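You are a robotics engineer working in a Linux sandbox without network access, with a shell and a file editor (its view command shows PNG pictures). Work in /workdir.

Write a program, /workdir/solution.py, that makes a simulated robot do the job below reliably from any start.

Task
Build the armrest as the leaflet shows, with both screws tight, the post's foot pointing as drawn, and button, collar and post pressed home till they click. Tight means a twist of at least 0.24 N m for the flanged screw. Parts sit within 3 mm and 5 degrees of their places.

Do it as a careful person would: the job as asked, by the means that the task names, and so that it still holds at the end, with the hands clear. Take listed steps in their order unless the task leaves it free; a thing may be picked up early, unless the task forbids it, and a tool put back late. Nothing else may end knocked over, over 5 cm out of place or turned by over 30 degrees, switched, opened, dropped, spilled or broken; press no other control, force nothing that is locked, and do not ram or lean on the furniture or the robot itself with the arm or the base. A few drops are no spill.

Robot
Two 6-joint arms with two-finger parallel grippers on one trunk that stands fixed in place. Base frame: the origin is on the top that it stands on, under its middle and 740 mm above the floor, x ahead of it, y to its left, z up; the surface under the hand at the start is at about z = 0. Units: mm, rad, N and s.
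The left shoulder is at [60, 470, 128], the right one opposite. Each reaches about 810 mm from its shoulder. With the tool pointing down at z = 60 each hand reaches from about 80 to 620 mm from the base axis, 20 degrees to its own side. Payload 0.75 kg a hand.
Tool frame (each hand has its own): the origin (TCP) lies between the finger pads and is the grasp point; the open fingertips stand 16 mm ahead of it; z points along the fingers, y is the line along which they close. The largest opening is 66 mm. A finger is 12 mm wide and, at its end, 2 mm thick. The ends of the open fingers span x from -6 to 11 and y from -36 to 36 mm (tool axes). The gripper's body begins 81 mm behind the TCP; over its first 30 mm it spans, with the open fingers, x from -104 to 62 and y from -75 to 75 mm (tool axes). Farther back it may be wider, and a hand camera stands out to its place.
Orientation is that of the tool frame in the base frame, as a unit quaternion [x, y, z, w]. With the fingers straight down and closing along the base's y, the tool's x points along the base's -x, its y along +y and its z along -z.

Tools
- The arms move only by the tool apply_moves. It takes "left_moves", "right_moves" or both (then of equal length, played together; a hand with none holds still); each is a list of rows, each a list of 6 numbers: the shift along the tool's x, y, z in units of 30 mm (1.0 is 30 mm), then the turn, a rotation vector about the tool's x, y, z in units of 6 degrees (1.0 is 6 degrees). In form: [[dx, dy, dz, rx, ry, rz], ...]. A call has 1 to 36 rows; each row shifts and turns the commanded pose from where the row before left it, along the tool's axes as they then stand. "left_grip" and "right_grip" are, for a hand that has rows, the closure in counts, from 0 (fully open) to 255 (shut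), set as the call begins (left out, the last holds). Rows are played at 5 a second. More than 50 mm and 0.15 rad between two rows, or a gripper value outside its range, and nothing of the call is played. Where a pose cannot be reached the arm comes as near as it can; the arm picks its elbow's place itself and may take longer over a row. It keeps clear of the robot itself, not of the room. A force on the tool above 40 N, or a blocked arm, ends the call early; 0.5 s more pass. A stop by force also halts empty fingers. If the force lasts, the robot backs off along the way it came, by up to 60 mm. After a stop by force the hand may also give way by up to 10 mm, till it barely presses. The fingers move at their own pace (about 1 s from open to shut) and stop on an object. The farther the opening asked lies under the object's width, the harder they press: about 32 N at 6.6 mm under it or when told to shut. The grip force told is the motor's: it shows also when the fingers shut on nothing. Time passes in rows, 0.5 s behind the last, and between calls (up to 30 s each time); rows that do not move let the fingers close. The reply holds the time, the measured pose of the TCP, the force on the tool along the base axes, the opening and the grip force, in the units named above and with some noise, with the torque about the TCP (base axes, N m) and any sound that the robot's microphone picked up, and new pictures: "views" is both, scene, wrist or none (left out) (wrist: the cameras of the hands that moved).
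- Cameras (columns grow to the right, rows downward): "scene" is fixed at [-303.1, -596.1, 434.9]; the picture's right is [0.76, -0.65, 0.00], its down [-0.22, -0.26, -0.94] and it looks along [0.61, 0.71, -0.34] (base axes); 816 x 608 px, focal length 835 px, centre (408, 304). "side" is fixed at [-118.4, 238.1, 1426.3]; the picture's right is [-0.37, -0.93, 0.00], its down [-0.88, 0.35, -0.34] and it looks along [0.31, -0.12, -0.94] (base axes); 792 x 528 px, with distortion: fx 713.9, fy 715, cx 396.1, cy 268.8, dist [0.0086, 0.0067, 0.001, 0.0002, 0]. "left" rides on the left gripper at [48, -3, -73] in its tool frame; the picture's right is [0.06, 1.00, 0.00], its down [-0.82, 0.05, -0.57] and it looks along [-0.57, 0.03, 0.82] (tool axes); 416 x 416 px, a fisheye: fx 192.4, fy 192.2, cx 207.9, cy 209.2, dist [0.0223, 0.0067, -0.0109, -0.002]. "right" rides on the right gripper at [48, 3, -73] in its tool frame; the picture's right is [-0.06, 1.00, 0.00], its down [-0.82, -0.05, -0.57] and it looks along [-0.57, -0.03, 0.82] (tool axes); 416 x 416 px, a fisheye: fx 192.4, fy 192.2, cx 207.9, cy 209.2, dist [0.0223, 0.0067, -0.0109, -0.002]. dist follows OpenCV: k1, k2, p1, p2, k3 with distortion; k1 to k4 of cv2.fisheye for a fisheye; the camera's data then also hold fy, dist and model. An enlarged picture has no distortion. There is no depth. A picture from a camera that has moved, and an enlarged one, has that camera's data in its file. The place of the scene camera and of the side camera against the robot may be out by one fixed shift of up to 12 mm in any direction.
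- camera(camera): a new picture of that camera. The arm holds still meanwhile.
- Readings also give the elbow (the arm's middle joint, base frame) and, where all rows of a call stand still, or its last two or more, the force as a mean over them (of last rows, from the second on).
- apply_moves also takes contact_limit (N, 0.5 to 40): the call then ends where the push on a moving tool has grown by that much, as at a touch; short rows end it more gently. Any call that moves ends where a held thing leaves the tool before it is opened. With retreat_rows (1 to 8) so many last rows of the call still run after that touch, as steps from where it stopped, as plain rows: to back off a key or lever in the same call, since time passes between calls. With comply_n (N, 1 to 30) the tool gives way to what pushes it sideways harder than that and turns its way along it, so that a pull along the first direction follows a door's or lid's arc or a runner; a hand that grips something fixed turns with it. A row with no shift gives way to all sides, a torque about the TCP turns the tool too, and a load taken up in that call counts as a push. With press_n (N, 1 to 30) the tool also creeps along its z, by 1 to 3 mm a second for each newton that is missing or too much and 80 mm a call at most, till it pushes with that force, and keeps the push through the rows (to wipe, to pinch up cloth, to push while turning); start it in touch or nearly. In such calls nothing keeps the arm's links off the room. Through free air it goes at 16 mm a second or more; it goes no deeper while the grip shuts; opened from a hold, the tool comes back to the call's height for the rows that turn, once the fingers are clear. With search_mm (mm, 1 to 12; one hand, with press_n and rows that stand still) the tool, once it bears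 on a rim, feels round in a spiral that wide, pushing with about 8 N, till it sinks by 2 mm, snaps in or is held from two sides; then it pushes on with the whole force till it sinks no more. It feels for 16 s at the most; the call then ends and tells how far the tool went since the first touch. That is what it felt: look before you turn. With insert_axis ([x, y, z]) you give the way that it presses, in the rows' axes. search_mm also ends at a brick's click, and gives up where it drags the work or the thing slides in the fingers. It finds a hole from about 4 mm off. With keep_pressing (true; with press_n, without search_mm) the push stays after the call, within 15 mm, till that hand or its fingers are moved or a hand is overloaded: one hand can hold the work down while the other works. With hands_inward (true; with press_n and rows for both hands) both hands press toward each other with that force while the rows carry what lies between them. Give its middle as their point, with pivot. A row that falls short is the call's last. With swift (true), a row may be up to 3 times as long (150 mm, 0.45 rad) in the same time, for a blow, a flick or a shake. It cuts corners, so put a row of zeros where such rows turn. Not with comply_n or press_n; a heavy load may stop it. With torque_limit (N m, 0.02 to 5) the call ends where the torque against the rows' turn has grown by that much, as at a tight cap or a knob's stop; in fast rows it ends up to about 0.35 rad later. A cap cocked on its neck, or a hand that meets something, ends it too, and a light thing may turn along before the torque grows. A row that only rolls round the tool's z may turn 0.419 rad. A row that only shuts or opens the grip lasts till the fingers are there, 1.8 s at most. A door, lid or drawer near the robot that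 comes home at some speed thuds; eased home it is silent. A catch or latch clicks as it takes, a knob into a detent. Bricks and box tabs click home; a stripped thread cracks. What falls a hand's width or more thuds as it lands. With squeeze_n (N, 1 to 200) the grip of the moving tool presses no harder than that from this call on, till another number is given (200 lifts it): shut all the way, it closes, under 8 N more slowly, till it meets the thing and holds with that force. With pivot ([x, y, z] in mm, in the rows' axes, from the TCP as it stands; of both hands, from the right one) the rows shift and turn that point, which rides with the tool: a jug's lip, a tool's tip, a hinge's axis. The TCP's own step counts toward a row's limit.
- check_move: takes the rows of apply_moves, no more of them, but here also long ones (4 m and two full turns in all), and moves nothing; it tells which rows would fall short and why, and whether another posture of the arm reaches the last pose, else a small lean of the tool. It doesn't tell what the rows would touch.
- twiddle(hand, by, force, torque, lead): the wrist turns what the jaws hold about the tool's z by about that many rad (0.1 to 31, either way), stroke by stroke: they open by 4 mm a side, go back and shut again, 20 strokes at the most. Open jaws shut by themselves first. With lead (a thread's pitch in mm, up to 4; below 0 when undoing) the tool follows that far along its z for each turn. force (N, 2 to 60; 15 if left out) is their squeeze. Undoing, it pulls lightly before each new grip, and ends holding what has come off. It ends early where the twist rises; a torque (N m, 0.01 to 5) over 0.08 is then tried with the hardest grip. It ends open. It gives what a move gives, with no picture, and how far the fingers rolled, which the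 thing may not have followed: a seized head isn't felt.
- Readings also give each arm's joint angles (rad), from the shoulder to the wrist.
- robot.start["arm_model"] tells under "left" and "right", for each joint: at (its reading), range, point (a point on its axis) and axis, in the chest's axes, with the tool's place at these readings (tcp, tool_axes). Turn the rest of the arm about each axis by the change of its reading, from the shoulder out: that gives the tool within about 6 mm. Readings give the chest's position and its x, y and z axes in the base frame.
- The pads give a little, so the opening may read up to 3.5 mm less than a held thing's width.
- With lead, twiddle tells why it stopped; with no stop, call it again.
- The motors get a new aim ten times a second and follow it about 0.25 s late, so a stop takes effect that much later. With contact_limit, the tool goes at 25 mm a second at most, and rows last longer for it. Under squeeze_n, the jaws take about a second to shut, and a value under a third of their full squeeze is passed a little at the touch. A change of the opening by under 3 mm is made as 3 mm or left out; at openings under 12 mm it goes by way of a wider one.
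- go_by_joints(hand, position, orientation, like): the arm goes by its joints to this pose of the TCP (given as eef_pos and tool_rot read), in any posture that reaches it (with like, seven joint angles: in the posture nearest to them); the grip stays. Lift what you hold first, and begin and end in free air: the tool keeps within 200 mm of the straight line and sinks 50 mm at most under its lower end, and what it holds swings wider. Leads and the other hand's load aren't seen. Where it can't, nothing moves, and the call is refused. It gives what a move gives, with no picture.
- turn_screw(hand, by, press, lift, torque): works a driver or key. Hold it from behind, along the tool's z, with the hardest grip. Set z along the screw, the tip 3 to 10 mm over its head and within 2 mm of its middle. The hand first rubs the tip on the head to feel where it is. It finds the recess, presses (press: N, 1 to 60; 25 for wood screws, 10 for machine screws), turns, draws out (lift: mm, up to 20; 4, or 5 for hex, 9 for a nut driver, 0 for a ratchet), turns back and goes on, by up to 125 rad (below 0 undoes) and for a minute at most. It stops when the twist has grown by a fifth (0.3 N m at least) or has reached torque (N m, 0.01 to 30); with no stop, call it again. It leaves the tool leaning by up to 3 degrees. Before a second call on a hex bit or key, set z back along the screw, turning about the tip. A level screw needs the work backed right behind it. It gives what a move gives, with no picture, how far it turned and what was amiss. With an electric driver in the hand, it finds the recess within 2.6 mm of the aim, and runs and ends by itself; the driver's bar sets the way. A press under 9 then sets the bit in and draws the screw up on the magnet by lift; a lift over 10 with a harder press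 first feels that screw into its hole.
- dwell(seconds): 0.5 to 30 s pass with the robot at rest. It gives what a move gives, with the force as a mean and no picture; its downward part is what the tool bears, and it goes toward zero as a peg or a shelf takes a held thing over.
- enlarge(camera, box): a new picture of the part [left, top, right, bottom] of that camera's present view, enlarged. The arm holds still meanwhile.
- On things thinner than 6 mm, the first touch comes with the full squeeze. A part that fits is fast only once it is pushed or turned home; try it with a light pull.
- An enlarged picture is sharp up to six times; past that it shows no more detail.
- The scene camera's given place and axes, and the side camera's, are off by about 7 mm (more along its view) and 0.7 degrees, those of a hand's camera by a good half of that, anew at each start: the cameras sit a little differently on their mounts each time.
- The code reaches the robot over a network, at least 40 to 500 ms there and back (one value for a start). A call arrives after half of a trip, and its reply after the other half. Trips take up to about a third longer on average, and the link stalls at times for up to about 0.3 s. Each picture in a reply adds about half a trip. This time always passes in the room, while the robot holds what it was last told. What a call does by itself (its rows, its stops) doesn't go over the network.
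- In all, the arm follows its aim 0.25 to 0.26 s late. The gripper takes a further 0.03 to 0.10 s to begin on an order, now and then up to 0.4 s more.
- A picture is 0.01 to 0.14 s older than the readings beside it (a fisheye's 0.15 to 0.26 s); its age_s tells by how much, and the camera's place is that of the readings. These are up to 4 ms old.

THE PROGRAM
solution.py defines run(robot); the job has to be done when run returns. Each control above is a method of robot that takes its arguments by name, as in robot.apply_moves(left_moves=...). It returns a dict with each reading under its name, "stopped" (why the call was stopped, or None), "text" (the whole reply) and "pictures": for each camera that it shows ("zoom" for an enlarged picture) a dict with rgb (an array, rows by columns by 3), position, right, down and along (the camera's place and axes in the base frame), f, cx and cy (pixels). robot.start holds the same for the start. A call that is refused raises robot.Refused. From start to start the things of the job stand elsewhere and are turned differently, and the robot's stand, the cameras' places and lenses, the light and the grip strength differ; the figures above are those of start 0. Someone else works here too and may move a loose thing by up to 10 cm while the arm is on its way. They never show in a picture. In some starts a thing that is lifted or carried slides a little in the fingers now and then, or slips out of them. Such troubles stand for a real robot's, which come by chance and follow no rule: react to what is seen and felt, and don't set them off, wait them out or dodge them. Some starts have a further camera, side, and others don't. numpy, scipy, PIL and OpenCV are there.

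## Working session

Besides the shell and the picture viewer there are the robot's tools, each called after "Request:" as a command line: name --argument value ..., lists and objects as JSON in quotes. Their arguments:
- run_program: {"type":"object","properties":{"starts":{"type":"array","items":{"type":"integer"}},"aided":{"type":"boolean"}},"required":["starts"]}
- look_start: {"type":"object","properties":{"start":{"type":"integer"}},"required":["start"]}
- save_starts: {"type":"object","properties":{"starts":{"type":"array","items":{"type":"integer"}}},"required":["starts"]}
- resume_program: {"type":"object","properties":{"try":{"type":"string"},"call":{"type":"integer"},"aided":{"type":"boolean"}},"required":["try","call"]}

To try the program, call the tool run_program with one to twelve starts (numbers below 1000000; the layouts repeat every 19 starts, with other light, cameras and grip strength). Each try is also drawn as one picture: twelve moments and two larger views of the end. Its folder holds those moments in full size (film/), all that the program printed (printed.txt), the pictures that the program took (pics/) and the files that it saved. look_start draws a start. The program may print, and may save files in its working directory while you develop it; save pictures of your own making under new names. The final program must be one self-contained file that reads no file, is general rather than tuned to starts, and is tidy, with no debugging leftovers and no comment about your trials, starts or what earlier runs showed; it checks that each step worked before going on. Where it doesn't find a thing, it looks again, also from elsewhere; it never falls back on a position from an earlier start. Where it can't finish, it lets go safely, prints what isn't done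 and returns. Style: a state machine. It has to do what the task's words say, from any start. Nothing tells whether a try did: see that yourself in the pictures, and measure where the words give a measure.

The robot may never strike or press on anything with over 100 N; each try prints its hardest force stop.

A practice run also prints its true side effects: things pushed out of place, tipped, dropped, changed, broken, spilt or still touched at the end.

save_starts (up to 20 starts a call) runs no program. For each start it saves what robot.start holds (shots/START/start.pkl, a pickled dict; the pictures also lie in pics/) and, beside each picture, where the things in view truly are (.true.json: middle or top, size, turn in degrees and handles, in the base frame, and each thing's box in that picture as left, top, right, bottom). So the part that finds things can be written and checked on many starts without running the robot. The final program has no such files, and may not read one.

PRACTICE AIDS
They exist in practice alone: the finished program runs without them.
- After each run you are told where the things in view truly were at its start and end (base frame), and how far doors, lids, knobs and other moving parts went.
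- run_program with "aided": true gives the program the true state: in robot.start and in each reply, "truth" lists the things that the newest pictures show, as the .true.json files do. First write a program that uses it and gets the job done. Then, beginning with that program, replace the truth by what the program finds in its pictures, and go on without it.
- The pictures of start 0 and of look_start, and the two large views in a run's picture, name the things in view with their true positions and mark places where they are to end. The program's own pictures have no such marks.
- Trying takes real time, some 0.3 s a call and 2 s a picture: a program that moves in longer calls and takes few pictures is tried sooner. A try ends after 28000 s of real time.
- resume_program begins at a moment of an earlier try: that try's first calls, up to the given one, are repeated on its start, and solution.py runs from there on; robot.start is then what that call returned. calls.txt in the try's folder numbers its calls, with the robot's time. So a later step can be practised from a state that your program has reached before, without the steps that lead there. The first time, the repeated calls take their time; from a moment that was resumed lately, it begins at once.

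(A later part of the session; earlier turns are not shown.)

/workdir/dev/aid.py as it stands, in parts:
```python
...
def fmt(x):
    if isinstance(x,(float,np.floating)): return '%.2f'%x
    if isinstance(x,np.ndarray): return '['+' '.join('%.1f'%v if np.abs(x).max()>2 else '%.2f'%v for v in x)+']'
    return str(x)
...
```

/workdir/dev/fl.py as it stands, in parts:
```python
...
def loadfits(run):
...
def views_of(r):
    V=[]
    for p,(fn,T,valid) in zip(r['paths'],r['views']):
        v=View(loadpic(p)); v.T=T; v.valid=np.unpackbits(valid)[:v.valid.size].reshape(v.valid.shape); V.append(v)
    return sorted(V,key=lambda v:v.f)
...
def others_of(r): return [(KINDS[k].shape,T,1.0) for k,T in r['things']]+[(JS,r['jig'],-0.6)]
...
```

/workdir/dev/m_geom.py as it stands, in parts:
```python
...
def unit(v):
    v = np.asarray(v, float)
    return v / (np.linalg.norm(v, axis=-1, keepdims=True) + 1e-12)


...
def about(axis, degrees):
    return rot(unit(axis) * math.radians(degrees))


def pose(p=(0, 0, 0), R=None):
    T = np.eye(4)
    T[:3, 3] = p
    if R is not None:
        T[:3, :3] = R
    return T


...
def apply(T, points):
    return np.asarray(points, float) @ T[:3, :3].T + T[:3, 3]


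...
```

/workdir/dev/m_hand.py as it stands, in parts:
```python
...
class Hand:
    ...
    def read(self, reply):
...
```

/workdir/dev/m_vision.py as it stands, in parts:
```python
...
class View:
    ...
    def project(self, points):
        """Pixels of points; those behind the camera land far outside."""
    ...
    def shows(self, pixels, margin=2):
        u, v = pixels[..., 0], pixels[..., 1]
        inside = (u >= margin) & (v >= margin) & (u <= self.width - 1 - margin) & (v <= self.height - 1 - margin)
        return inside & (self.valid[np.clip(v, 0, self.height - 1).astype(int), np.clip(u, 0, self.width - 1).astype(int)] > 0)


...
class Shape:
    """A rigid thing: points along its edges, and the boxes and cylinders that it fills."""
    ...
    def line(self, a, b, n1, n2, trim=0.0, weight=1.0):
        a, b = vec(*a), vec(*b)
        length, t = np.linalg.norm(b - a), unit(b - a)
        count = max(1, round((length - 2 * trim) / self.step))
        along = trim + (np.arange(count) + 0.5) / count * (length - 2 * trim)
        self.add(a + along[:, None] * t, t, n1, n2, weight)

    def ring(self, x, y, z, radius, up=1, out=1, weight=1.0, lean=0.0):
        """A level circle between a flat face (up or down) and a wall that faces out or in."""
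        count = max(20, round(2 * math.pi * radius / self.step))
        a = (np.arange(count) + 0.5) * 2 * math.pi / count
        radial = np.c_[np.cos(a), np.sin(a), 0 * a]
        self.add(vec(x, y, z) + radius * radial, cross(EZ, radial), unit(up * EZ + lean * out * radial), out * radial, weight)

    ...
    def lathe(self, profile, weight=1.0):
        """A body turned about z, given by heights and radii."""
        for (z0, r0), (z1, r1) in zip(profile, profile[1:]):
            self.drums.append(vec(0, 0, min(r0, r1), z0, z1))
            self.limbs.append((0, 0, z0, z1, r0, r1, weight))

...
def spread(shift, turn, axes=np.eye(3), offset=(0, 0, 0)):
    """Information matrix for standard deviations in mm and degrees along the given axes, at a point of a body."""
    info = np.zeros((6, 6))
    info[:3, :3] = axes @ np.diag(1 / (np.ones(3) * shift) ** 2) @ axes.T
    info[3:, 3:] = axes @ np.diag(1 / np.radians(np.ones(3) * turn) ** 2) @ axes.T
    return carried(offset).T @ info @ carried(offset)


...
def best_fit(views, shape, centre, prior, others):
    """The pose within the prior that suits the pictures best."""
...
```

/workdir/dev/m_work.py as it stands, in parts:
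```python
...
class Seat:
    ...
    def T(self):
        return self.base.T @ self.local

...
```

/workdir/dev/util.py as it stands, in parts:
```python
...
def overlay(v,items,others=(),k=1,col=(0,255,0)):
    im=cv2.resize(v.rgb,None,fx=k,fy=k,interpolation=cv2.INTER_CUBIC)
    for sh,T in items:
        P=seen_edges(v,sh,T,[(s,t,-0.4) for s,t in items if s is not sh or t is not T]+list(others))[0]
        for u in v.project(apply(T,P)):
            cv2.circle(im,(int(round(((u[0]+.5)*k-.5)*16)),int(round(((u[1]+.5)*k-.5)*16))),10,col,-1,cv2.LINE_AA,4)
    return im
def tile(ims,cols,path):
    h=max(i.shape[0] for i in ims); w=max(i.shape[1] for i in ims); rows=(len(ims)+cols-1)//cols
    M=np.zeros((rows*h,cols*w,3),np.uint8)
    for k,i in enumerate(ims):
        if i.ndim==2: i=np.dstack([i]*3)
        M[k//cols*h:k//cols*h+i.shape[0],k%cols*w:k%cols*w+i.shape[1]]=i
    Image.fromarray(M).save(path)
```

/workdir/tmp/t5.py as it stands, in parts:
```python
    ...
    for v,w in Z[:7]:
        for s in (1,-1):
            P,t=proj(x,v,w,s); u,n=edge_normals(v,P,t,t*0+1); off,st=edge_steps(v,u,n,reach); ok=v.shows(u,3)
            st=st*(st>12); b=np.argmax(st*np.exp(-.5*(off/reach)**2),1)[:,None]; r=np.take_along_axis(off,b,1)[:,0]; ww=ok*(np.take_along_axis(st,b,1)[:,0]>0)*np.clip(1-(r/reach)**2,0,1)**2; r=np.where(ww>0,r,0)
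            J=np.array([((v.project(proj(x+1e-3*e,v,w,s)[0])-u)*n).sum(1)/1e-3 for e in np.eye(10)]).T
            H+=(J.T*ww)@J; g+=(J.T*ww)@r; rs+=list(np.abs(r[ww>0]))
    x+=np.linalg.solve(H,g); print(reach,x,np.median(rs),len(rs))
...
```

```bash
cd /workdir; cat > tmp/t61.py <<'E'
import sys; sys.path.insert(0,'/workdir/dev')
from aid import *
from fl import *
def bit_shape():
    shape = Shape(0.8)
    shape.lathe([(0, 0.4), (3, 2.45), (14, 2.45)], weight=2)
    shape.lathe([(14, 2.45), (60, 2.45)], weight=0.6)
    shape.ring(0, 0, 14, 2.45, up=0)
    shape.lathe([(60,2.45),(99, 2.45), (102, 11.1), (105, 13.9), (109, 14.5), (118, 13.3), (124, 13.6), (139, 16.3), (149, 17.2),(169, 17.7), (191, 17)],weight=0)
    shape.limbs=[l for l in shape.limbs if l[6]>0]
    return shape
B=bit_shape(); ims=[]; seen=set()
for run in ('039','040','041','042','043','047'):
    try: F=loadfits(run)
    except Exception as e: print(run,e); continue
    for f in F:
        if f['kind']=='screwdriver' and f['by']=='measure_hold' and (run,f['n']) not in seen and None not in f['paths']:
            seen.add((run,f['n']))
            V=views_of(f); v=V[-1]; T=f['T']; place=f['start']
            if not v.shows(v.project(place[:3,3][None]))[0] or v.f<600: continue
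            lever=apply(place,(0,0,170))-place[:3,3]
            prior=spread((2,0.8,2),(2.5,4,0.5),T[:3,:3],lever)
            fit=best_fit([v],B,place,prior,others_of(f))
            print(run,f['n'],len(V),'old %.2f %d'%f['fit'][1:],'new %.2f %d'%(fit.share,fit.count),fmt(fit.p-f['fit'][0][:3,3]))
            ims.append(overlay(v,[(B,fit.T)]))
tile(ims,6,'tmp/m.jpg')
E
python tmp/t61.py
```

```text
039 478 3 old 0.62 200 new 0.83 116 [-0.49 0.83 -0.42]
039 481 1 old 0.39 45 new 0.71 105 [0.70 0.21 -1.83]
039 494 1 old 0.46 60 new 0.73 107 [0.2 2.9 -1.3]
039 514 1 old 0.42 64 new 0.68 94 [-2.3 7.3 0.4]
039 533 1 old 0.49 57 new 0.78 114 [0.75 -0.35 -0.42]
039 554 1 old 0.35 56 new 0.83 126 [0.5 -0.1 -2.1]
039 569 1 old 0.61 87 new 0.85 132 [-0.03 -0.31 -0.12]
039 588 1 old 0.64 90 new 0.84 97 [-1.2 2.7 -6.2]
039 606 1 old 0.71 98 new 0.84 117 [-0.5 1.1 -5.0]
039 620 1 old 0.47 54 new 0.72 105 [0.80 -0.36 -0.20]
039 634 1 old 0.56 71 new 0.75 114 [0.76 -1.69 0.13]
039 648 1 old 0.64 70 new 0.70 89 [-0.15 0.33 0.57]
039 664 1 old 0.60 63 new 0.82 125 [-0.21 1.70 -1.71]
039 679 1 old 0.67 75 new 0.84 125 [5.6 8.2 -2.2]
047 454 3 old 0.71 240 new 0.85 121 [-1.7 6.1 1.0]
047 457 1 old 0.63 67 new 0.82 120 [0.14 -0.31 0.09]
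047 477 3 old 0.64 211 new 0.77 112 [-0.14 -0.51 0.18]
047 480 1 old 0.58 65 new 0.59 55 [3.2 6.1 -0.1]
047 503 1 old 0.76 51 new 0.94 95 [0.43 -0.59 1.44]
```

View /workdir/tmp/m.jpg

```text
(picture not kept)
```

```bash
cd /workdir; cat > tmp/t62.py <<'E'
import sys; sys.path.insert(0,'/workdir/dev')
from aid import *
from fl import *
ims=[]; seen=set(); keep=[]
for run in ('039','047'):
    for f in loadfits(run):
        if f['kind']=='screwdriver' and f['by']=='measure_hold' and (run,f['n']) not in seen and None not in f['paths']:
            seen.add((run,f['n']))
            V=views_of(f); v=V[-1]; place=f['fit'][0]
            if not v.shows(v.project(place[:3,3][None]))[0] or v.f<600: continue
            keep.append(f)
            u=v.project(apply(place,(0,0,8))[None])[0]
            c=cv2.getRectSubPix(v.rgb,(90,90),tuple(map(float,u)))
            ims.append(cv2.resize(c,(315,315),interpolation=cv2.INTER_CUBIC))
pickle.dump(keep,open('tmp/tipfits.pkl','wb'))
ims+=[ims[0]*0]*(-len(ims)%5)
cv2.imwrite('tmp/m.jpg',np.vstack([np.hstack(ims[i:i+5]) for i in range(0,len(ims),5)])[...,::-1])
E
python tmp/t62.py
```

```text
(no output)
```

View /workdir/tmp/m.jpg

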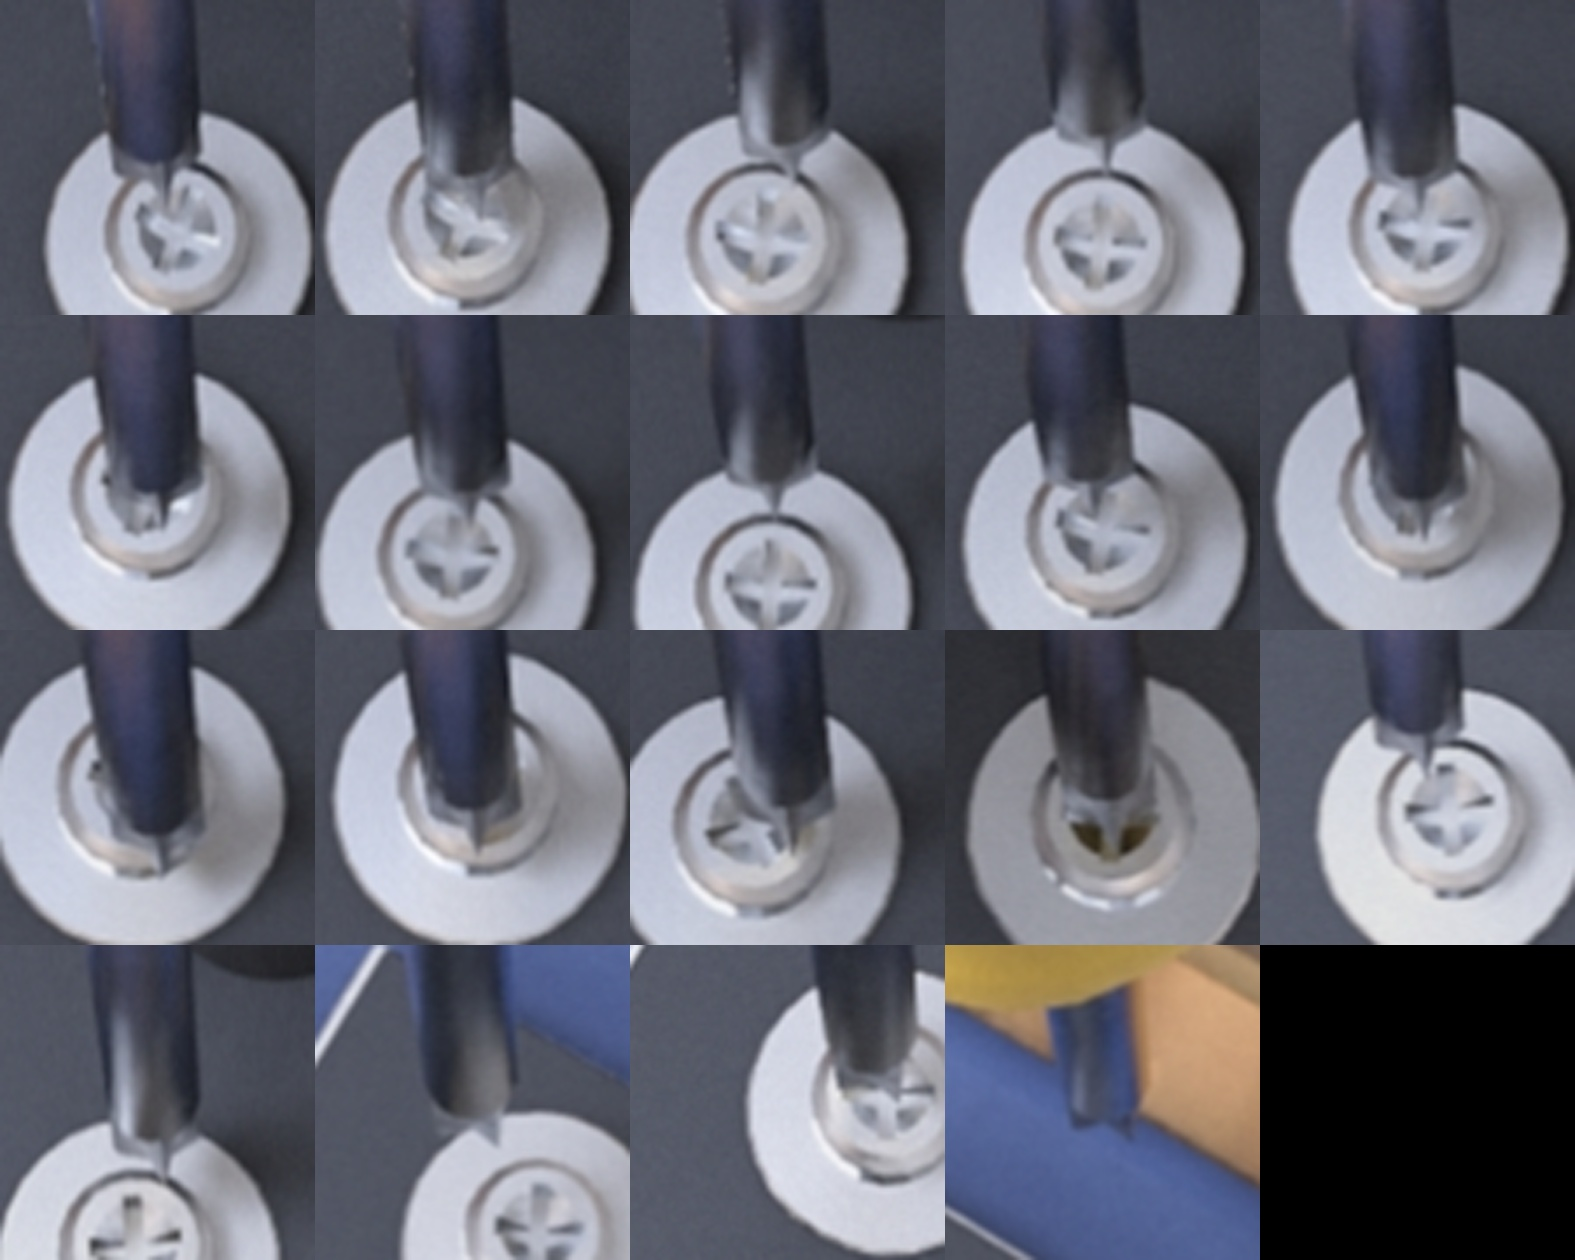

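```bash
cd /workdir; cat > tmp/t63.py <<'E'
import sys; sys.path.insert(0,'/workdir/dev')
from aid import *
from fl import *
F=pickle.load(open('tmp/tipfits.pkl','rb'))
L=[(160,160),(153,178),(155,148),(153,137),(152,176),(155,180),(150,177),(142,169),(145,167),(158,185),(152,205),(157,178),(155,176),(163,170),(158,105),(155,197),(160,171),(242,130),(155,177)]
def mk(wh,ws,wr,wb,top=99):
    shape = Shape(1.0)
    if wb: shape.lathe([(3, 2.45), (14, 2.45)], weight=wb)
    shape.lathe([(14, 2.45), (40, 2.45)], weight=ws)
    shape.lathe([(40, 2.45), (99, 2.45)], weight=ws/4)
    shape.lathe([(99, 5), (102, 11.1), (105, 12.9), (109, 13.5), (118, 12.3), (124, 12.6), (139, 15.3), (149, 16.2),(169, 16.7), (191, 17), (196, 16.2), (200, 11.8), (203, 4)],weight=wh)
    shape.ring(0, 0, 14, 2.45, up=0,weight=wr)
    shape.ring(0, 0, 109, 13.4, up=0,weight=wh)
    shape.ring(0, 0, 123.6, 12.6, up=0,weight=wh)
    return shape
rng=np.random.default_rng(1)
D=[]
for f,l in zip(F,L):
    v=views_of(f)[-1]; u=v.project(apply(f['fit'][0],(0,0,8))[None])[0]+(np.array(l)-157)/3.5
    D.append((f,v,u))
def run(B,pr,name):
    E=[]
    for f,v,u in D:
        T=f['T']; row=[]
        for k,(a,b) in enumerate(((0,0),(1.2,1.5),(-1.2,-1.5))):
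            place=f['start']; pinch=apply(place,(0,0,170))
            place=pose(pinch,about(T[:3,1],b)@about(T[:3,2],a))@pose(-pinch)@place
            fit=best_fit([v],B,place,spread(*pr,T[:3,:3],pinch-place[:3,3]),others_of(f))
            eye=apply(inv(fit.T),v.T[:3,3]); d=unit(eye*(1,1,0))
            e=v.project(apply(fit.T,2.45*d+14*EZ)[None])[0]-u
            row.append(np.linalg.norm(e)*np.linalg.norm(eye)/v.f)
        E.append(row)
    E=np.array(E); print(name,'bad',(E>1.3).sum(),'of',E.size,'median %.2f'%np.median(E),[(i+1,fmt(r)) for i,r in enumerate(E) if r.max()>1.3][:7],flush=True)
P=((2,0.8,2),(2,5,2))
run(DRIVER.shape,P,'old')
for a in ((0.3,0.6,4,1),(0.1,0.6,4,1),(0.3,1,8,0),(0.5,1,6,1)): run(mk(*a),P,str(a))
E
time python tmp/t63.py
```

```text
old bad 30 of 57 median 1.33 [(1, '[0.5 4.1 5.0]'), (2, '[1.4 3.3 1.7]'), (3, '[1.74 1.76 1.77]'), (4, '[5.1 5.1 7.7]'), (5, '[1.27 1.32 1.57]'), (8, '[1.33 1.33 1.34]'), (11, '[2.2 0.8 0.7]')]
(0.3, 0.6, 4, 1) bad 20 of 57 median 0.92 [(2, '[1.69 1.69 1.71]'), (3, '[1.63 1.64 1.63]'), (4, '[1.80 1.80 1.79]'), (5, '[1.53 1.52 1.53]'), (8, '[1.28 1.36 1.28]'), (10, '[0.8 6.4 0.8]'), (14, '[3.4 0.4 3.4]')]
(0.1, 0.6, 4, 1) bad 24 of 57 median 1.09 [(2, '[1.68 1.68 1.69]'), (3, '[1.62 1.63 1.61]'), (4, '[1.75 1.77 1.75]'), (5, '[1.53 1.52 1.53]'), (8, '[1.35 1.41 1.42]'), (10, '[0.8 6.4 0.7]'), (14, '[3.4 12.3 3.4]')]
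(0.3, 1, 8, 0) bad 20 of 57 median 0.96 [(1, '[11.1 5.2 1.3]'), (2, '[9.1 9.1 9.1]'), (3, '[0.96 1.48 0.95]'), (4, '[1.66 1.54 1.60]'), (5, '[1.49 1.47 1.46]'), (7, '[1.2 10.4 0.9]'), (10, '[0.5 5.9 8.7]')]
(0.5, 1, 6, 1) bad 22 of 57 median 0.99 [(1, '[0.4 0.4 8.3]'), (2, '[1.71 1.71 0.87]'), (3, '[1.61 1.63 1.62]'), (4, '[1.48 1.66 1.75]'), (5, '[1.53 1.52 1.54]'), (8, '[1.36 1.44 1.37]'), (10, '[0.8 6.5 8.0]')]
real	0m28.707s
user	0m27.721s
sys	0m1.168s
```

```bash
cd /workdir; python - <<'E'
s=open('tmp/t63.py').read()
s=s.replace("def mk(wh,ws,wr,wb,top=99):","def mk(wh,ws,wr,wb,wl=0,wp=0):").replace("    return shape\n","""    for s in (1,-1):
        if wl: shape.line((0,s*0.5,0.2),(0,s*2.45,3),-EZ,EX,weight=wl)
        if wp: shape.line((0.5,s*0.45,0.3),(2.45,s*0.1,3),s*EY,EX,weight=wp)
    return shape
""")
s=s.replace("(E>1.3).sum(),'of'","(E>1.3).sum(),(E>2.2).sum(),'of'").replace("r.max()>1.3][:7]","r.max()>2.2][:7]")
s=s[:s.index("run(DRIVER.shape")]+"""
for a in ((0.3,0.6,4,1),(0.3,0.6,4,1,4),(0.3,0.6,4,1,4,3),(0.5,0.6,4,1,4,3),(0.5,1,5,2,5,0),(0.8,1,4,2,4,3)): run(mk(*a),P,str(a))
"""
open('tmp/t63.py','w').write(s)
E
time python tmp/t63.py
```

```text
(0.3, 0.6, 4, 1) bad 20 5 of 57 median 0.92 [(10, '[0.8 6.4 0.8]'), (14, '[3.4 0.4 3.4]'), (16, '[2.8 0.6 1.7]'), (18, '[0.6 3.4 0.8]')]
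(0.3, 0.6, 4, 1, 4) bad 23 9 of 57 median 1.06 [(1, '[0.4 4.3 0.4]'), (5, '[1.5 1.5 5.0]'), (10, '[0.8 6.4 0.8]'), (14, '[3.5 3.5 3.5]'), (15, '[0.6 5.0 0.5]'), (16, '[2.9 0.5 1.7]'), (18, '[0.6 4.0 0.8]')]
(0.3, 0.6, 4, 1, 4, 3) bad 19 7 of 57 median 0.95 [(1, '[0.2 5.3 0.1]'), (14, '[3.4 3.4 3.4]'), (15, '[0.7 4.5 0.7]'), (17, '[3.9 0.3 0.3]'), (18, '[0.6 5.2 1.1]')]
(0.5, 0.6, 4, 1, 4, 3) bad 18 7 of 57 median 0.86 [(1, '[0.3 5.2 0.2]'), (10, '[0.6 7.0 0.8]'), (14, '[3.4 0.4 3.4]'), (16, '[2.8 0.7 1.6]'), (17, '[2.5 0.4 0.3]'), (18, '[0.6 3.9 0.9]')]
(0.5, 1, 5, 2, 5, 0) bad 19 6 of 57 median 0.91 [(11, '[0.7 8.3 0.7]'), (14, '[3.4 0.4 3.4]'), (15, '[0.7 4.5 5.2]'), (18, '[0.6 4.2 0.8]')]
(0.8, 1, 4, 2, 4, 3) bad 20 8 of 57 median 1.07 [(10, '[0.8 7.6 0.8]'), (14, '[0.4 3.1 3.4]'), (15, '[7.5 0.6 6.9]'), (17, '[2.5 0.4 4.0]'), (18, '[0.7 3.5 1.3]')]
real	0m39.588s
user	0m37.203s
sys	0m2.558s
```

```bash
cd /workdir; cat dev/m_stock.py dev/m_cell.py
```

```text
from m_move import *


# ---------------------------------------------------------------------------
# Taking stock: finding the jig, the leaflet and every loose thing
# ---------------------------------------------------------------------------
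class Finder(Mover):
    # Rounds of points to look at from afar, in the jig's frame, each with the hand's turn.
    OUTLOOKS = ([(-170, -130, 15), (130, -140, 70), (-170, 130, 15), (130, 140, 70)],
                [(0, -330, 40), (150, -20, 40), (-200, -260, -30), (-190, 0, 60), (0, 330, 40)])

    def find_fixtures(self, pictures):
        """Lays the jig's frame by the given pictures, then ties both hands to it. Returns their wide views."""
        fits = {name: find_jig(View(picture), self.jig_shape) for name, picture in pictures.items()}
        fits = {name: fit for name, fit in fits.items() if fit.share > 0.5}
        if self.jig is None:
            if not fits:
                raise Trouble("the pad is not to be seen")
            yaw = np.average([heading(fit.T[:3, 0]) for fit in fits.values()], weights=[1 if name in self.lens else 20 for name in fits])
            self.jig = pose(np.mean([fit.p for fit in fits.values()], 0) * (1, 1, 0), about(EZ, yaw))
            self.pad.T = self.jig.copy()
        for hand in self.hands:
            hand.pause(opening=Hand.OPEN)
            hand.calibrate_mount()
            self.look(hand, (apply(self.jig, (-20, 0, 10)), 170))
        views = [hand.views[0] for hand in self.hands]
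        self.find_leaflet(views)
        return views

    def find_leaflet(self, views):
        """The leaflet's stand is the one tall thing near the work."""
        self.leaflet.T = None
        sights = [self.sight(view) for view in views]
        places = level_grid(self.jig[0, 3] + np.arange(90, 280, 5), np.arange(-520, 100, 5), 0).reshape(-1, 3)
        for T in propose(sights, LEAFLET, LEAFLET.rests[0], places, range(-20, 21, 2))[:1]:
            fit = fit_shape(views, LEAFLET.shape, T, spread((8, 8, 0.5), (0.3, 0.3, 3)), self.screens(), (8, 5, 3))
            self.note("leaflet", None, fit.p, fit.share, likeness(sights, LEAFLET.marks, fit.T[:3, :3], fit.p[None])[0])
            if likeness(sights, LEAFLET.marks, fit.T[:3, :3], fit.p[None])[0] > 0.5:
                self.leaflet.T = fit.T
                return
        raise Trouble("the leaflet is not to be seen")

    def missing(self):
        return [thing for thing in self.things if thing.T is None]

    def search(self, views=()):
        """Looks for all missing things: first where they last were, then all over the bench."""
        views, tried = list(views), []
        rounds = [[(thing.last * (1, 1, 0), turn) for thing in self.missing() if thing.last is not None for turn in (10, 80)]]
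        rounds += [[(apply(self.jig, (x, y, 0)), turn) for x, y, turn in outlooks] for outlooks in self.OUTLOOKS]
        for outlooks in rounds:
            if outlooks and self.missing():
                for point, turn in outlooks:
                    hand = self.glance(point, 290, turn)
                    views += hand.views[:1] if hand else []
                for thing in self.missing():
                    if thing.kind.levels and views:
                        self.spot_large(thing, views)
                self.spot_small(views, tried)

    def spot_large(self, thing, views):
        sights, best = [self.sight(view) for view in views], Fit(np.eye(4))
        for k, level in enumerate(thing.kind.levels):
            if best.score < (1.6 if k == 1 else 1.3):
                places = level_grid(np.arange(60, 720, 6), np.arange(-500, 560, 6), level).reshape(-1, 3)
                best = max(recognise(sights, thing.kind, places, self.screens()) + [best], key=lambda fit: fit.score)
        self.note("large", None, thing, best)
        if best.score > 1.1:
            thing.T = thing.kind.resting(best.T)

    def spot_small(self, views, tried):
        """Goes to the patches that most views agree on and sees what they are."""
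        for _ in range(9):
            if all(thing.kind.levels for thing in self.missing()):
                return
            patches = [(*middle, min(1, area / 120), k) for k, view in enumerate(views)
                       for middle, area in self.sight(view).patches()
                       if area < 6000 and all(np.linalg.norm(middle - spot) > 24 for spot in tried)]
            if not patches:
                return
            points, weights, owners = np.split(np.array(patches), (3, 4), 1)
            near = (np.linalg.norm(points[:, None] - points, axis=2) < 20) * weights.T
            support = sum((near * (owners.T == k)).max(1) for k in range(len(views)))
            if support.max() < 0.6:
                return
            tried.append(np.average(points, 0, near[support.argmax()]))
            self.examine(tried[-1], views, min(support.max(), 4))

    def examine(self, spot, views, support):
        """Tells from close by, and if need be from several sides, which small part lies at a spot, and how."""
        loose = [thing for thing in self.things if not thing.fixed and not thing.kind.levels]
        places = footings(self.jig_shape, self.jig, spot, 34, 2)
        for thing in (self.plate, self.sleeve):
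            if thing.fixed:
                tops = footings(thing.kind.shape, thing.T, spot, 34, 2)
                places = np.r_[places, tops[tops[:, 2] > 0]]
        sights, options, ranked = [], [], []
        for turn in (70, -10, 130):
            hand = self.glance(spot, 190, turn, 28)
            if hand is None:
                continue
            views.append(hand.views[0])
            sights.append(self.sight(hand.views[-1]))
            for kind in dict.fromkeys(thing.kind for thing in loose):
                fits = recognise(sights[-1:], kind, places, self.screens(), range(0, 360, 15))
                options += [(kind, rest, fit.T) for rest, fit in enumerate(fits) if fit.score > 0.45]
            ranked = sorted(((self.weigh(sights, kind, T) + 0.15 * (rest == 0), kind.name, rest, k)
                             for k, (kind, rest, T) in enumerate(options)), reverse=True)
            self.note("examine", hand, spot, support, [(name, rest, round(score, 2)) for score, name, rest, _ in ranked[:4]], [(options[k][0], options[k][2]) for *_, k in ranked[:1]])
            if not ranked or ranked[0][0] < 0.6:
                return
            rival = next((option[0] for option in ranked if option[1:3] != ranked[0][1:3]), 0)
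            if ranked[0][0] > 1.9 - 0.5 * len(sights) and ranked[0][0] - rival > 0.35 / len(sights) ** 2:
                break
        if ranked and ranked[0][0] + 0.15 * support > 1.3:
            kind, _, T = options[ranked[0][3]]
            thing = min((thing for thing in loose if thing.kind is kind),
                        key=lambda thing: -1 if thing.T is None else np.linalg.norm(thing.middle - spot))
            if thing.T is None or ranked[0][0] > 1.6:
                thing.T = T

    def weigh(self, sights, kind, T):
        """The mean score of a pose over pictures that may each be a little off."""
        prior = spread((2.5, 2.5, 1), (kind.lean, kind.lean, 4))
        fits = [fit_shape([sight.view], kind.shape, T, prior, self.screens(), (9, 6, 4, 2.5)) for sight in sights]
        return np.mean([scored([sight], kind, fit).score for sight, fit in zip(sights, fits)])

    def find_studs(self):
        """Measures just where the pad's studs stand."""
        hand = self.glance(apply(self.pad.T, (0, 0, STUD_TOP)), 210, 20)
        if hand is None:
            raise Trouble("no hand can look at the pad")
        for y in (STUD, -STUD):
            hand.picture(apply(self.pad.T, (0, y, 45)), 18)
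        if not self.refit(hand, self.pad, 2.5):
            raise Trouble("the pad's studs are not to be seen")
from m_plan import *


# ---------------------------------------------------------------------------
# The bench: the jig, the things on it and both hands
# ---------------------------------------------------------------------------
class Cell:
    def __init__(self, robot):
        self.robot = robot
        self.lens = {side: View(robot.start["pictures"][side]) for side in ("left", "right")}
        self.hands = [Hand(self, side) for side in ("left", "right")]
        self.jig_shape, self.jig_spots, self.wall_shape = jig_shape(), jig_spots_shape(), wall_shape()
        self.jig = None
        self.pad, self.leaflet = Thing(PAD, fixed=True), Thing(LEAFLET, fixed=True)
        self.plate, self.driver, self.sleeve, self.post = Thing(PLATE), Thing(DRIVER), Thing(SLEEVE), Thing(POST)
        self.screws = [Thing(SCREW), Thing(SCREW)]
        self.spring, self.button, self.collar = Thing(SPRING), Thing(BUTTON), Thing(COLLAR)
        self.things = [Thing(STAND, np.eye(4), fixed=True), self.pad, self.leaflet, self.plate, self.driver, self.sleeve,
                       self.post, *self.screws, self.spring, self.button, self.collar]
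        self.heard = []
        self.home = None        # where the screwdriver lay when it was first taken

    def call(self, control, **arguments):
        try:
            reply = getattr(self.robot, control)(**arguments)
        except self.robot.Refused as refusal:
            raise Trouble(f"{control} was refused: {refusal}") from refusal
        if "left_eef_pos" in reply:
            for hand in self.hands:
                hand.read(reply)
        if "heard" in reply:
            self.heard.append(str(reply["heard"]))
        return reply

    def other(self, hand):
        return self.hands[1 - self.hands.index(hand)]

    def where(self, thing):
        for hand in self.hands:
            if hand.held is thing:
                return hand.T @ hand.hold
        return thing.T

    def screens(self, skip=None):
        """What may hide an edge."""
        found = [(t.kind.shape, self.where(t), 1.0) for t in self.things if t is not skip and t.T is not None]
        return found if skip is self.jig_shape else found + [(self.jig_shape, self.jig, -0.6)]

    def sight_jig(self, hand):
        """Corrects the hand's calibration by the jig as its present pictures show it."""
        T, others = hand.T, self.screens(self.jig_shape)
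        lever = carried(self.jig[:3, 3] - T[:3, 3])
        doubt = lever @ hand.calibration.doubt(hand.q) @ lever.T
        prior = np.linalg.inv(4 * doubt)
        sure = math.degrees(math.sqrt(np.trace(doubt[3:, 3:]))) < 0.9
        views = sorted(hand.views, key=lambda v: v.f)
        start = self.jig
        if not sure:
            start = search_shape(views[0], self.jig_shape, start, 36, others, turns=range(-8, 9, 2))[1]
            fits = []
            for tip in ((0, 0), (2.5, 0), (-2.5, 0), (0, 2.5), (0, -2.5)):
                tipped = nudged(start, np.r_[0, 0, 0, np.radians(tip), 0])
                fits.append(fit_shape(views[:1], self.jig_shape, tipped, prior, others, (5, 4, 3, 2), self.jig))
            start = max(fits, key=lambda f: f.share - 0.3 * f.rms).T
        else:
            start = fit_shape(views[:1], self.jig_shape, start, prior, others, (3, 2), self.jig).T
        fit = fit_shape(views, self.jig_shape, start, prior, others, (4, 2.5, 2), self.jig)
        if fit.share < 0.55 or fit.count < 80:
            return fit
        information = np.linalg.inv(fit.cov) - prior + spread(100, 30)
        error = np.linalg.solve(information, np.linalg.inv(fit.cov) @ gap(fit.T, self.jig))
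        error = np.where(np.abs(error) < 2 * np.abs(gap(fit.T, self.jig)) + 1e-3, error, gap(fit.T, self.jig))
        back = np.linalg.inv(lever)
        hand.calibration.learn(hand.q, self.jig @ inv(nudged(self.jig, error)) @ T, 2 * back @ np.linalg.inv(information) @ back.T)
        hand.refresh()
        return fit
```

```bash
cd /workdir; cat dev/m_plan.py; cat tmp/ed.py
```

```text
from m_hand import *
from m_parts import *


# ---------------------------------------------------------------------------
# Planning: clearance, routes, and stances for taking and leaving parts
# ---------------------------------------------------------------------------
class Room:
    """The solids that one arm has to keep clear of."""

    def __init__(self, placed, balls=()):
        solids = []
        for shape, T in placed:
            solids += [(apply(T, middle), T[:3, :3], half, False) for middle, half in shape.boxes]
            solids += [(apply(T, (x, y, (z0 + z1) / 2)), T[:3, :3], vec(r, r, (z1 - z0) / 2), True) for x, y, r, z0, z1 in shape.drums]
        solids += [(ball[:3], np.eye(3), np.full(3, ball[3]), True) for ball in balls]
        self.middles, self.axes, self.halves, self.drums = (np.array(column) for column in zip(*solids))

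    def distances(self, points, chosen):
        local = np.abs((points[None] - self.middles[chosen, None]) @ self.axes[chosen])
        drums = self.drums[chosen]
        local[drums, :, 0] = np.hypot(local[drums, :, 0], local[drums, :, 1])
        local[drums, :, 1] = 0
        out = local - self.halves[chosen, None]
        return np.linalg.norm(np.maximum(out, 0), axis=2) + np.minimum(out.max(2), 0)

    def clearance(self, balls, far=60.0):
        """The least distance of any of the balls from any solid, up to `far`."""
        middle = balls[:, :3].mean(0)
        extent = (np.linalg.norm(balls[:, :3] - middle, axis=1) + balls[:, 3]).max()
        near = np.flatnonzero(self.distances(middle[None], slice(None))[:, 0] < extent + far)
        return min(far, (self.distances(balls[:, :3], near) - balls[:, 3]).min()) if len(near) else far


def placed_balls(T, balls):
    return np.c_[apply(T, balls[:, :3]), balls[:, 3]]


def arm_balls(hand, q):
    """Balls along the upper arm and the forearm."""
    q = q + hand.calibration.bend(q)
    elbow, wrist = hand.chain.links(q)[:2]
    shoulder = hand.chain.shoulder
    corner = shoulder + 300 * (rot_z(q[0]) @ rot_y(q[1]))[:, 2]
    centres = np.r_[np.linspace(shoulder, corner, 6), np.linspace(elbow, wrist, 7)]
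    return np.c_[centres + hand.calibration.x[9:12], np.full(len(centres), 28.0)]


class Stance:
    """One hand at one grasp of a part in one place: joints there, backed off, and lifted."""
    BACK = 42.0

    def __init__(self, hand, grasp, place, joints, opening, cost):
        self.hand, self.grasp, self.place, self.opening, self.cost = hand, grasp, place, opening, cost
        self.q, self.backed, self.lifted = joints
        self.T = place @ grasp.tool


class Planner:
    POSTURE = vec(0, 0.3, 1.3, 0, 1.5, 0)

    def __init__(self, cell, hand, thing=None):
        """Plans for this hand, with the thing it is about to move left out of the room."""
        self.cell, self.hand, self.thing = cell, hand, thing
        placed = [(t.kind.shape, t.T) for t in cell.things if t.T is not None and t is not thing and t is not hand.held]
        self.solids = placed + [(cell.jig_shape, cell.jig), (cell.wall_shape, cell.jig)]
        self.room = Room(self.solids)

    def joints(self, T, near=None):
        """Joint angles for a pose in the usual posture, well off the arm's limits."""
        hand = self.hand
        reach = T[:3, 3] - hand.chain.hand * T[:3, 2] - hand.chain.shoulder
        if np.linalg.norm(reach) > 640 or math.hypot(*reach[:2]) < 120 or math.hypot(*(T[:3, 3] - hand.chain.shoulder)[:2]) < 170:
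            return None
        q = hand.joints_for(T, self.POSTURE if near is None else near, 0.12)
        if q is None or q[4] < 0.3 or abs(q[3]) > 2.3 or self.stretch(q) > 599:
            return None
        return q

    def stretch(self, q):
        return np.linalg.norm(self.hand.chain.links(q + self.hand.calibration.bend(q))[1] - self.hand.chain.shoulder)

    def stance(self, grasp, place, lift=30.0, plays=(7, 5, 3.5)):
        """The stance for this grasp and place if the hand has room for it, else None."""
        T = place @ grasp.tool
        if T[2, 2] > (0.1 if T[2, 3] > 50 else -0.5) or abs(T[2, 1]) > 0.52:
            return None
        joints = []
        for goal in (T, T @ pose(-Stance.BACK * EZ), shifted(T, lift * EZ)):
            joints.append(self.joints(goal, joints[0] if joints else None))
            if joints[-1] is None or np.abs(joints[-1] - joints[0]).max() > 1.0:
                return None
        if self.room.clearance(arm_balls(self.hand, joints[0])) < 5:
            return None
        own = Room([(self.thing.kind.shape, place)])
        for play in plays:
            opening = min(Hand.OPEN, round(grasp.width + 2 * play))
            balls = hand_balls(opening)
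            margins = np.interp(balls[:, 2], (-80, -20, 16), (7, 3, 1))
            low = placed_balls(T, balls)
            if (low[:, 2] - low[:, 3] - 2 * (margins - 1)).min() < 0.8:
                return None
            balls = np.c_[balls[:, :3], balls[:, 3] + margins]
            swept = np.vstack([placed_balls(T @ pose(-back * EZ), balls) for back in (0, 12, 28)])
            room = self.room.clearance(swept, 10)
            if room > 0 and own.clearance(swept, 10) > 0:
                stretch = max(self.stretch(q) for q in joints)
                cost = (grasp.least_cost(place) + (max(0, stretch - 560) / 25) ** 2 + (plays[0] - play) / 2
                        + 1.5 * max(0, 1 - room / 8) + max(0, abs(joints[0][5]) - 2.2) + 2 * max(0, 0.7 - joints[0][4]))
                return Stance(self.hand, grasp, place, joints, opening, cost)
        return None

    def cheapest(self, offers, places, **options):
        """The best stance at any of the places, or None. `offers` tells what each grasp costs elsewhere."""
        pairs = [(extra + grasp.least_cost(place), grasp, place) for grasp, extra in offers.items() for place in places]
        best = None
        for least, grasp, place in sorted(pairs, key=lambda pair: pair[0]):
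            if best and least > best.cost - 0.05:
                break
            stance = self.stance(grasp, place, **options)
            if stance:
                stance.cost += offers[grasp]
                best = stance if not best or stance.cost < best.cost else best
        return best

    def stances(self, places, **options):
        """The cheapest stance for each grasp that has one."""
        found = {grasp: self.cheapest({grasp: 0}, places, **options) for grasp in self.thing.kind.grasps}
        return {grasp: stance for grasp, stance in found.items() if stance}

    def vantage(self, point, far, turn, slant=14):
        """Joint angles from which the camera sees a point `slant` off the tool's axis, the hand turned by about `turn`."""
        hand = self.hand
        outward = about(EZ, heading(point - hand.chain.shoulder))
        for lean, swing in sorted(((a, b) for a in (0, 15, 30, 45, -15) for b in (0, 30, -30, 70, -70)), key=lambda o: math.hypot(2 * o[0], o[1])):
            R = outward @ about(EY, -lean) @ about(EZ, turn + swing) @ DOWN
            T = pose(point - R @ (hand.mount[:3, 3] + far * about(EY, -slant) @ EZ), R)
            q = self.joints(T)
            if q is not None and self.margin(q, hand.balls(Hand.OPEN), self.room) > 18:
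                return q
        return None

    # -- routes ------------------------------------------------------------
    def margin(self, q, balls, room):
        """Clearance of the hand, its load and the arm; the bench counts half."""
        moved = placed_balls(self.hand.calibration.forward(q), balls)
        return min(room.clearance(moved, 35), room.clearance(arm_balls(self.hand, q), 35) + 10, (moved[:, 2] - moved[:, 3]).min() / 2)

    def raised(self, q, height):
        """The same pose higher up, drawn in toward the shoulder where the reach asks for it."""
        T = self.hand.calibration.forward(q)
        inward = unit((self.hand.chain.shoulder - T[:3, 3]) * (1, 1, 0))
        for pull in (0, 0.25, 0.5, 0.8):
            found = self.joints(shifted(T, height * (EZ + pull * inward)), q)
            if found is not None and np.abs(found - q).max() < 1.2:
                return found
        return None

    def route(self, goal, opening):
        """Joint angles along a roomy way to the goal, or None."""
        hand, start = self.hand, self.hand.q
        balls = hand.balls(opening)
        other = self.cell.other(hand)
        room = Room(self.solids, np.r_[arm_balls(other, other.q), placed_balls(other.T, hand_balls(66)[-21:])] + (0, 0, 0, 15))
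        least = min(8, self.margin(start, balls, room) - 1.5, self.margin(goal, balls, room) - 1.5)
        legs = {}

        def leg(a, b):
            key = a.tobytes() + b.tobytes()
            if key not in legs:
                length = max(apart(hand.chain.forward(a), hand.chain.forward(b))[0], 200 * np.abs(b - a).max())
                path = np.linspace(a, b, int(length / 14) + 2)[1:]
                cost = length
                for q in path:
                    margin = self.margin(q, balls, room)
                    cost += length / len(path) * 12 * max(0, 1 - margin / 32) ** 2 if margin > least else math.inf
                    if cost == math.inf:
                        break
                legs[key] = (cost, list(path))
            return legs[key]

        def ends(q):
            return [[]] + [[up] for up in (self.raised(q, height) for height in (45, 100, 170)) if up is not None]

        firsts, lasts, best = ends(start), ends(goal), (math.inf, None)
        detours = [[]] + [[self.POSTURE * (0, 1, 1, 1, 1, 0) + (start + goal) / 2 * (1, 0, 0, 0, 0, 1) - (0, back, 0, 0, -back, 0)]
                          for back in (0.1, 0.35, 0.6)]
        for detour in detours:
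            for first in firsts:
                for last in lasts:
                    points = [start] + first + detour + last + [goal]
                    cost, path = 25.0 * len(points), []
                        if cost < best[0]:
                            cost, path = cost + leg(a, b)[0], path + leg(a, b)[1]
                    best = min(best, (cost, path), key=lambda option: option[0])
            if best[1] is not None:
                break
        return best[1]
def sub(path, old, new, count=1):
    path='/workdir/dev/'+path
    s=open(path).read()
    assert old in s, (path, old)
    open(path,'w').write(s.replace(old,new,count))
def cut(path,a,b,new):
    p='/workdir/dev/'+path; s=open(p).read(); i=s.index(a); j=s.index(b,i) if b else len(s)
    open(p,'w').write(s[:i]+new+s[j:])
```

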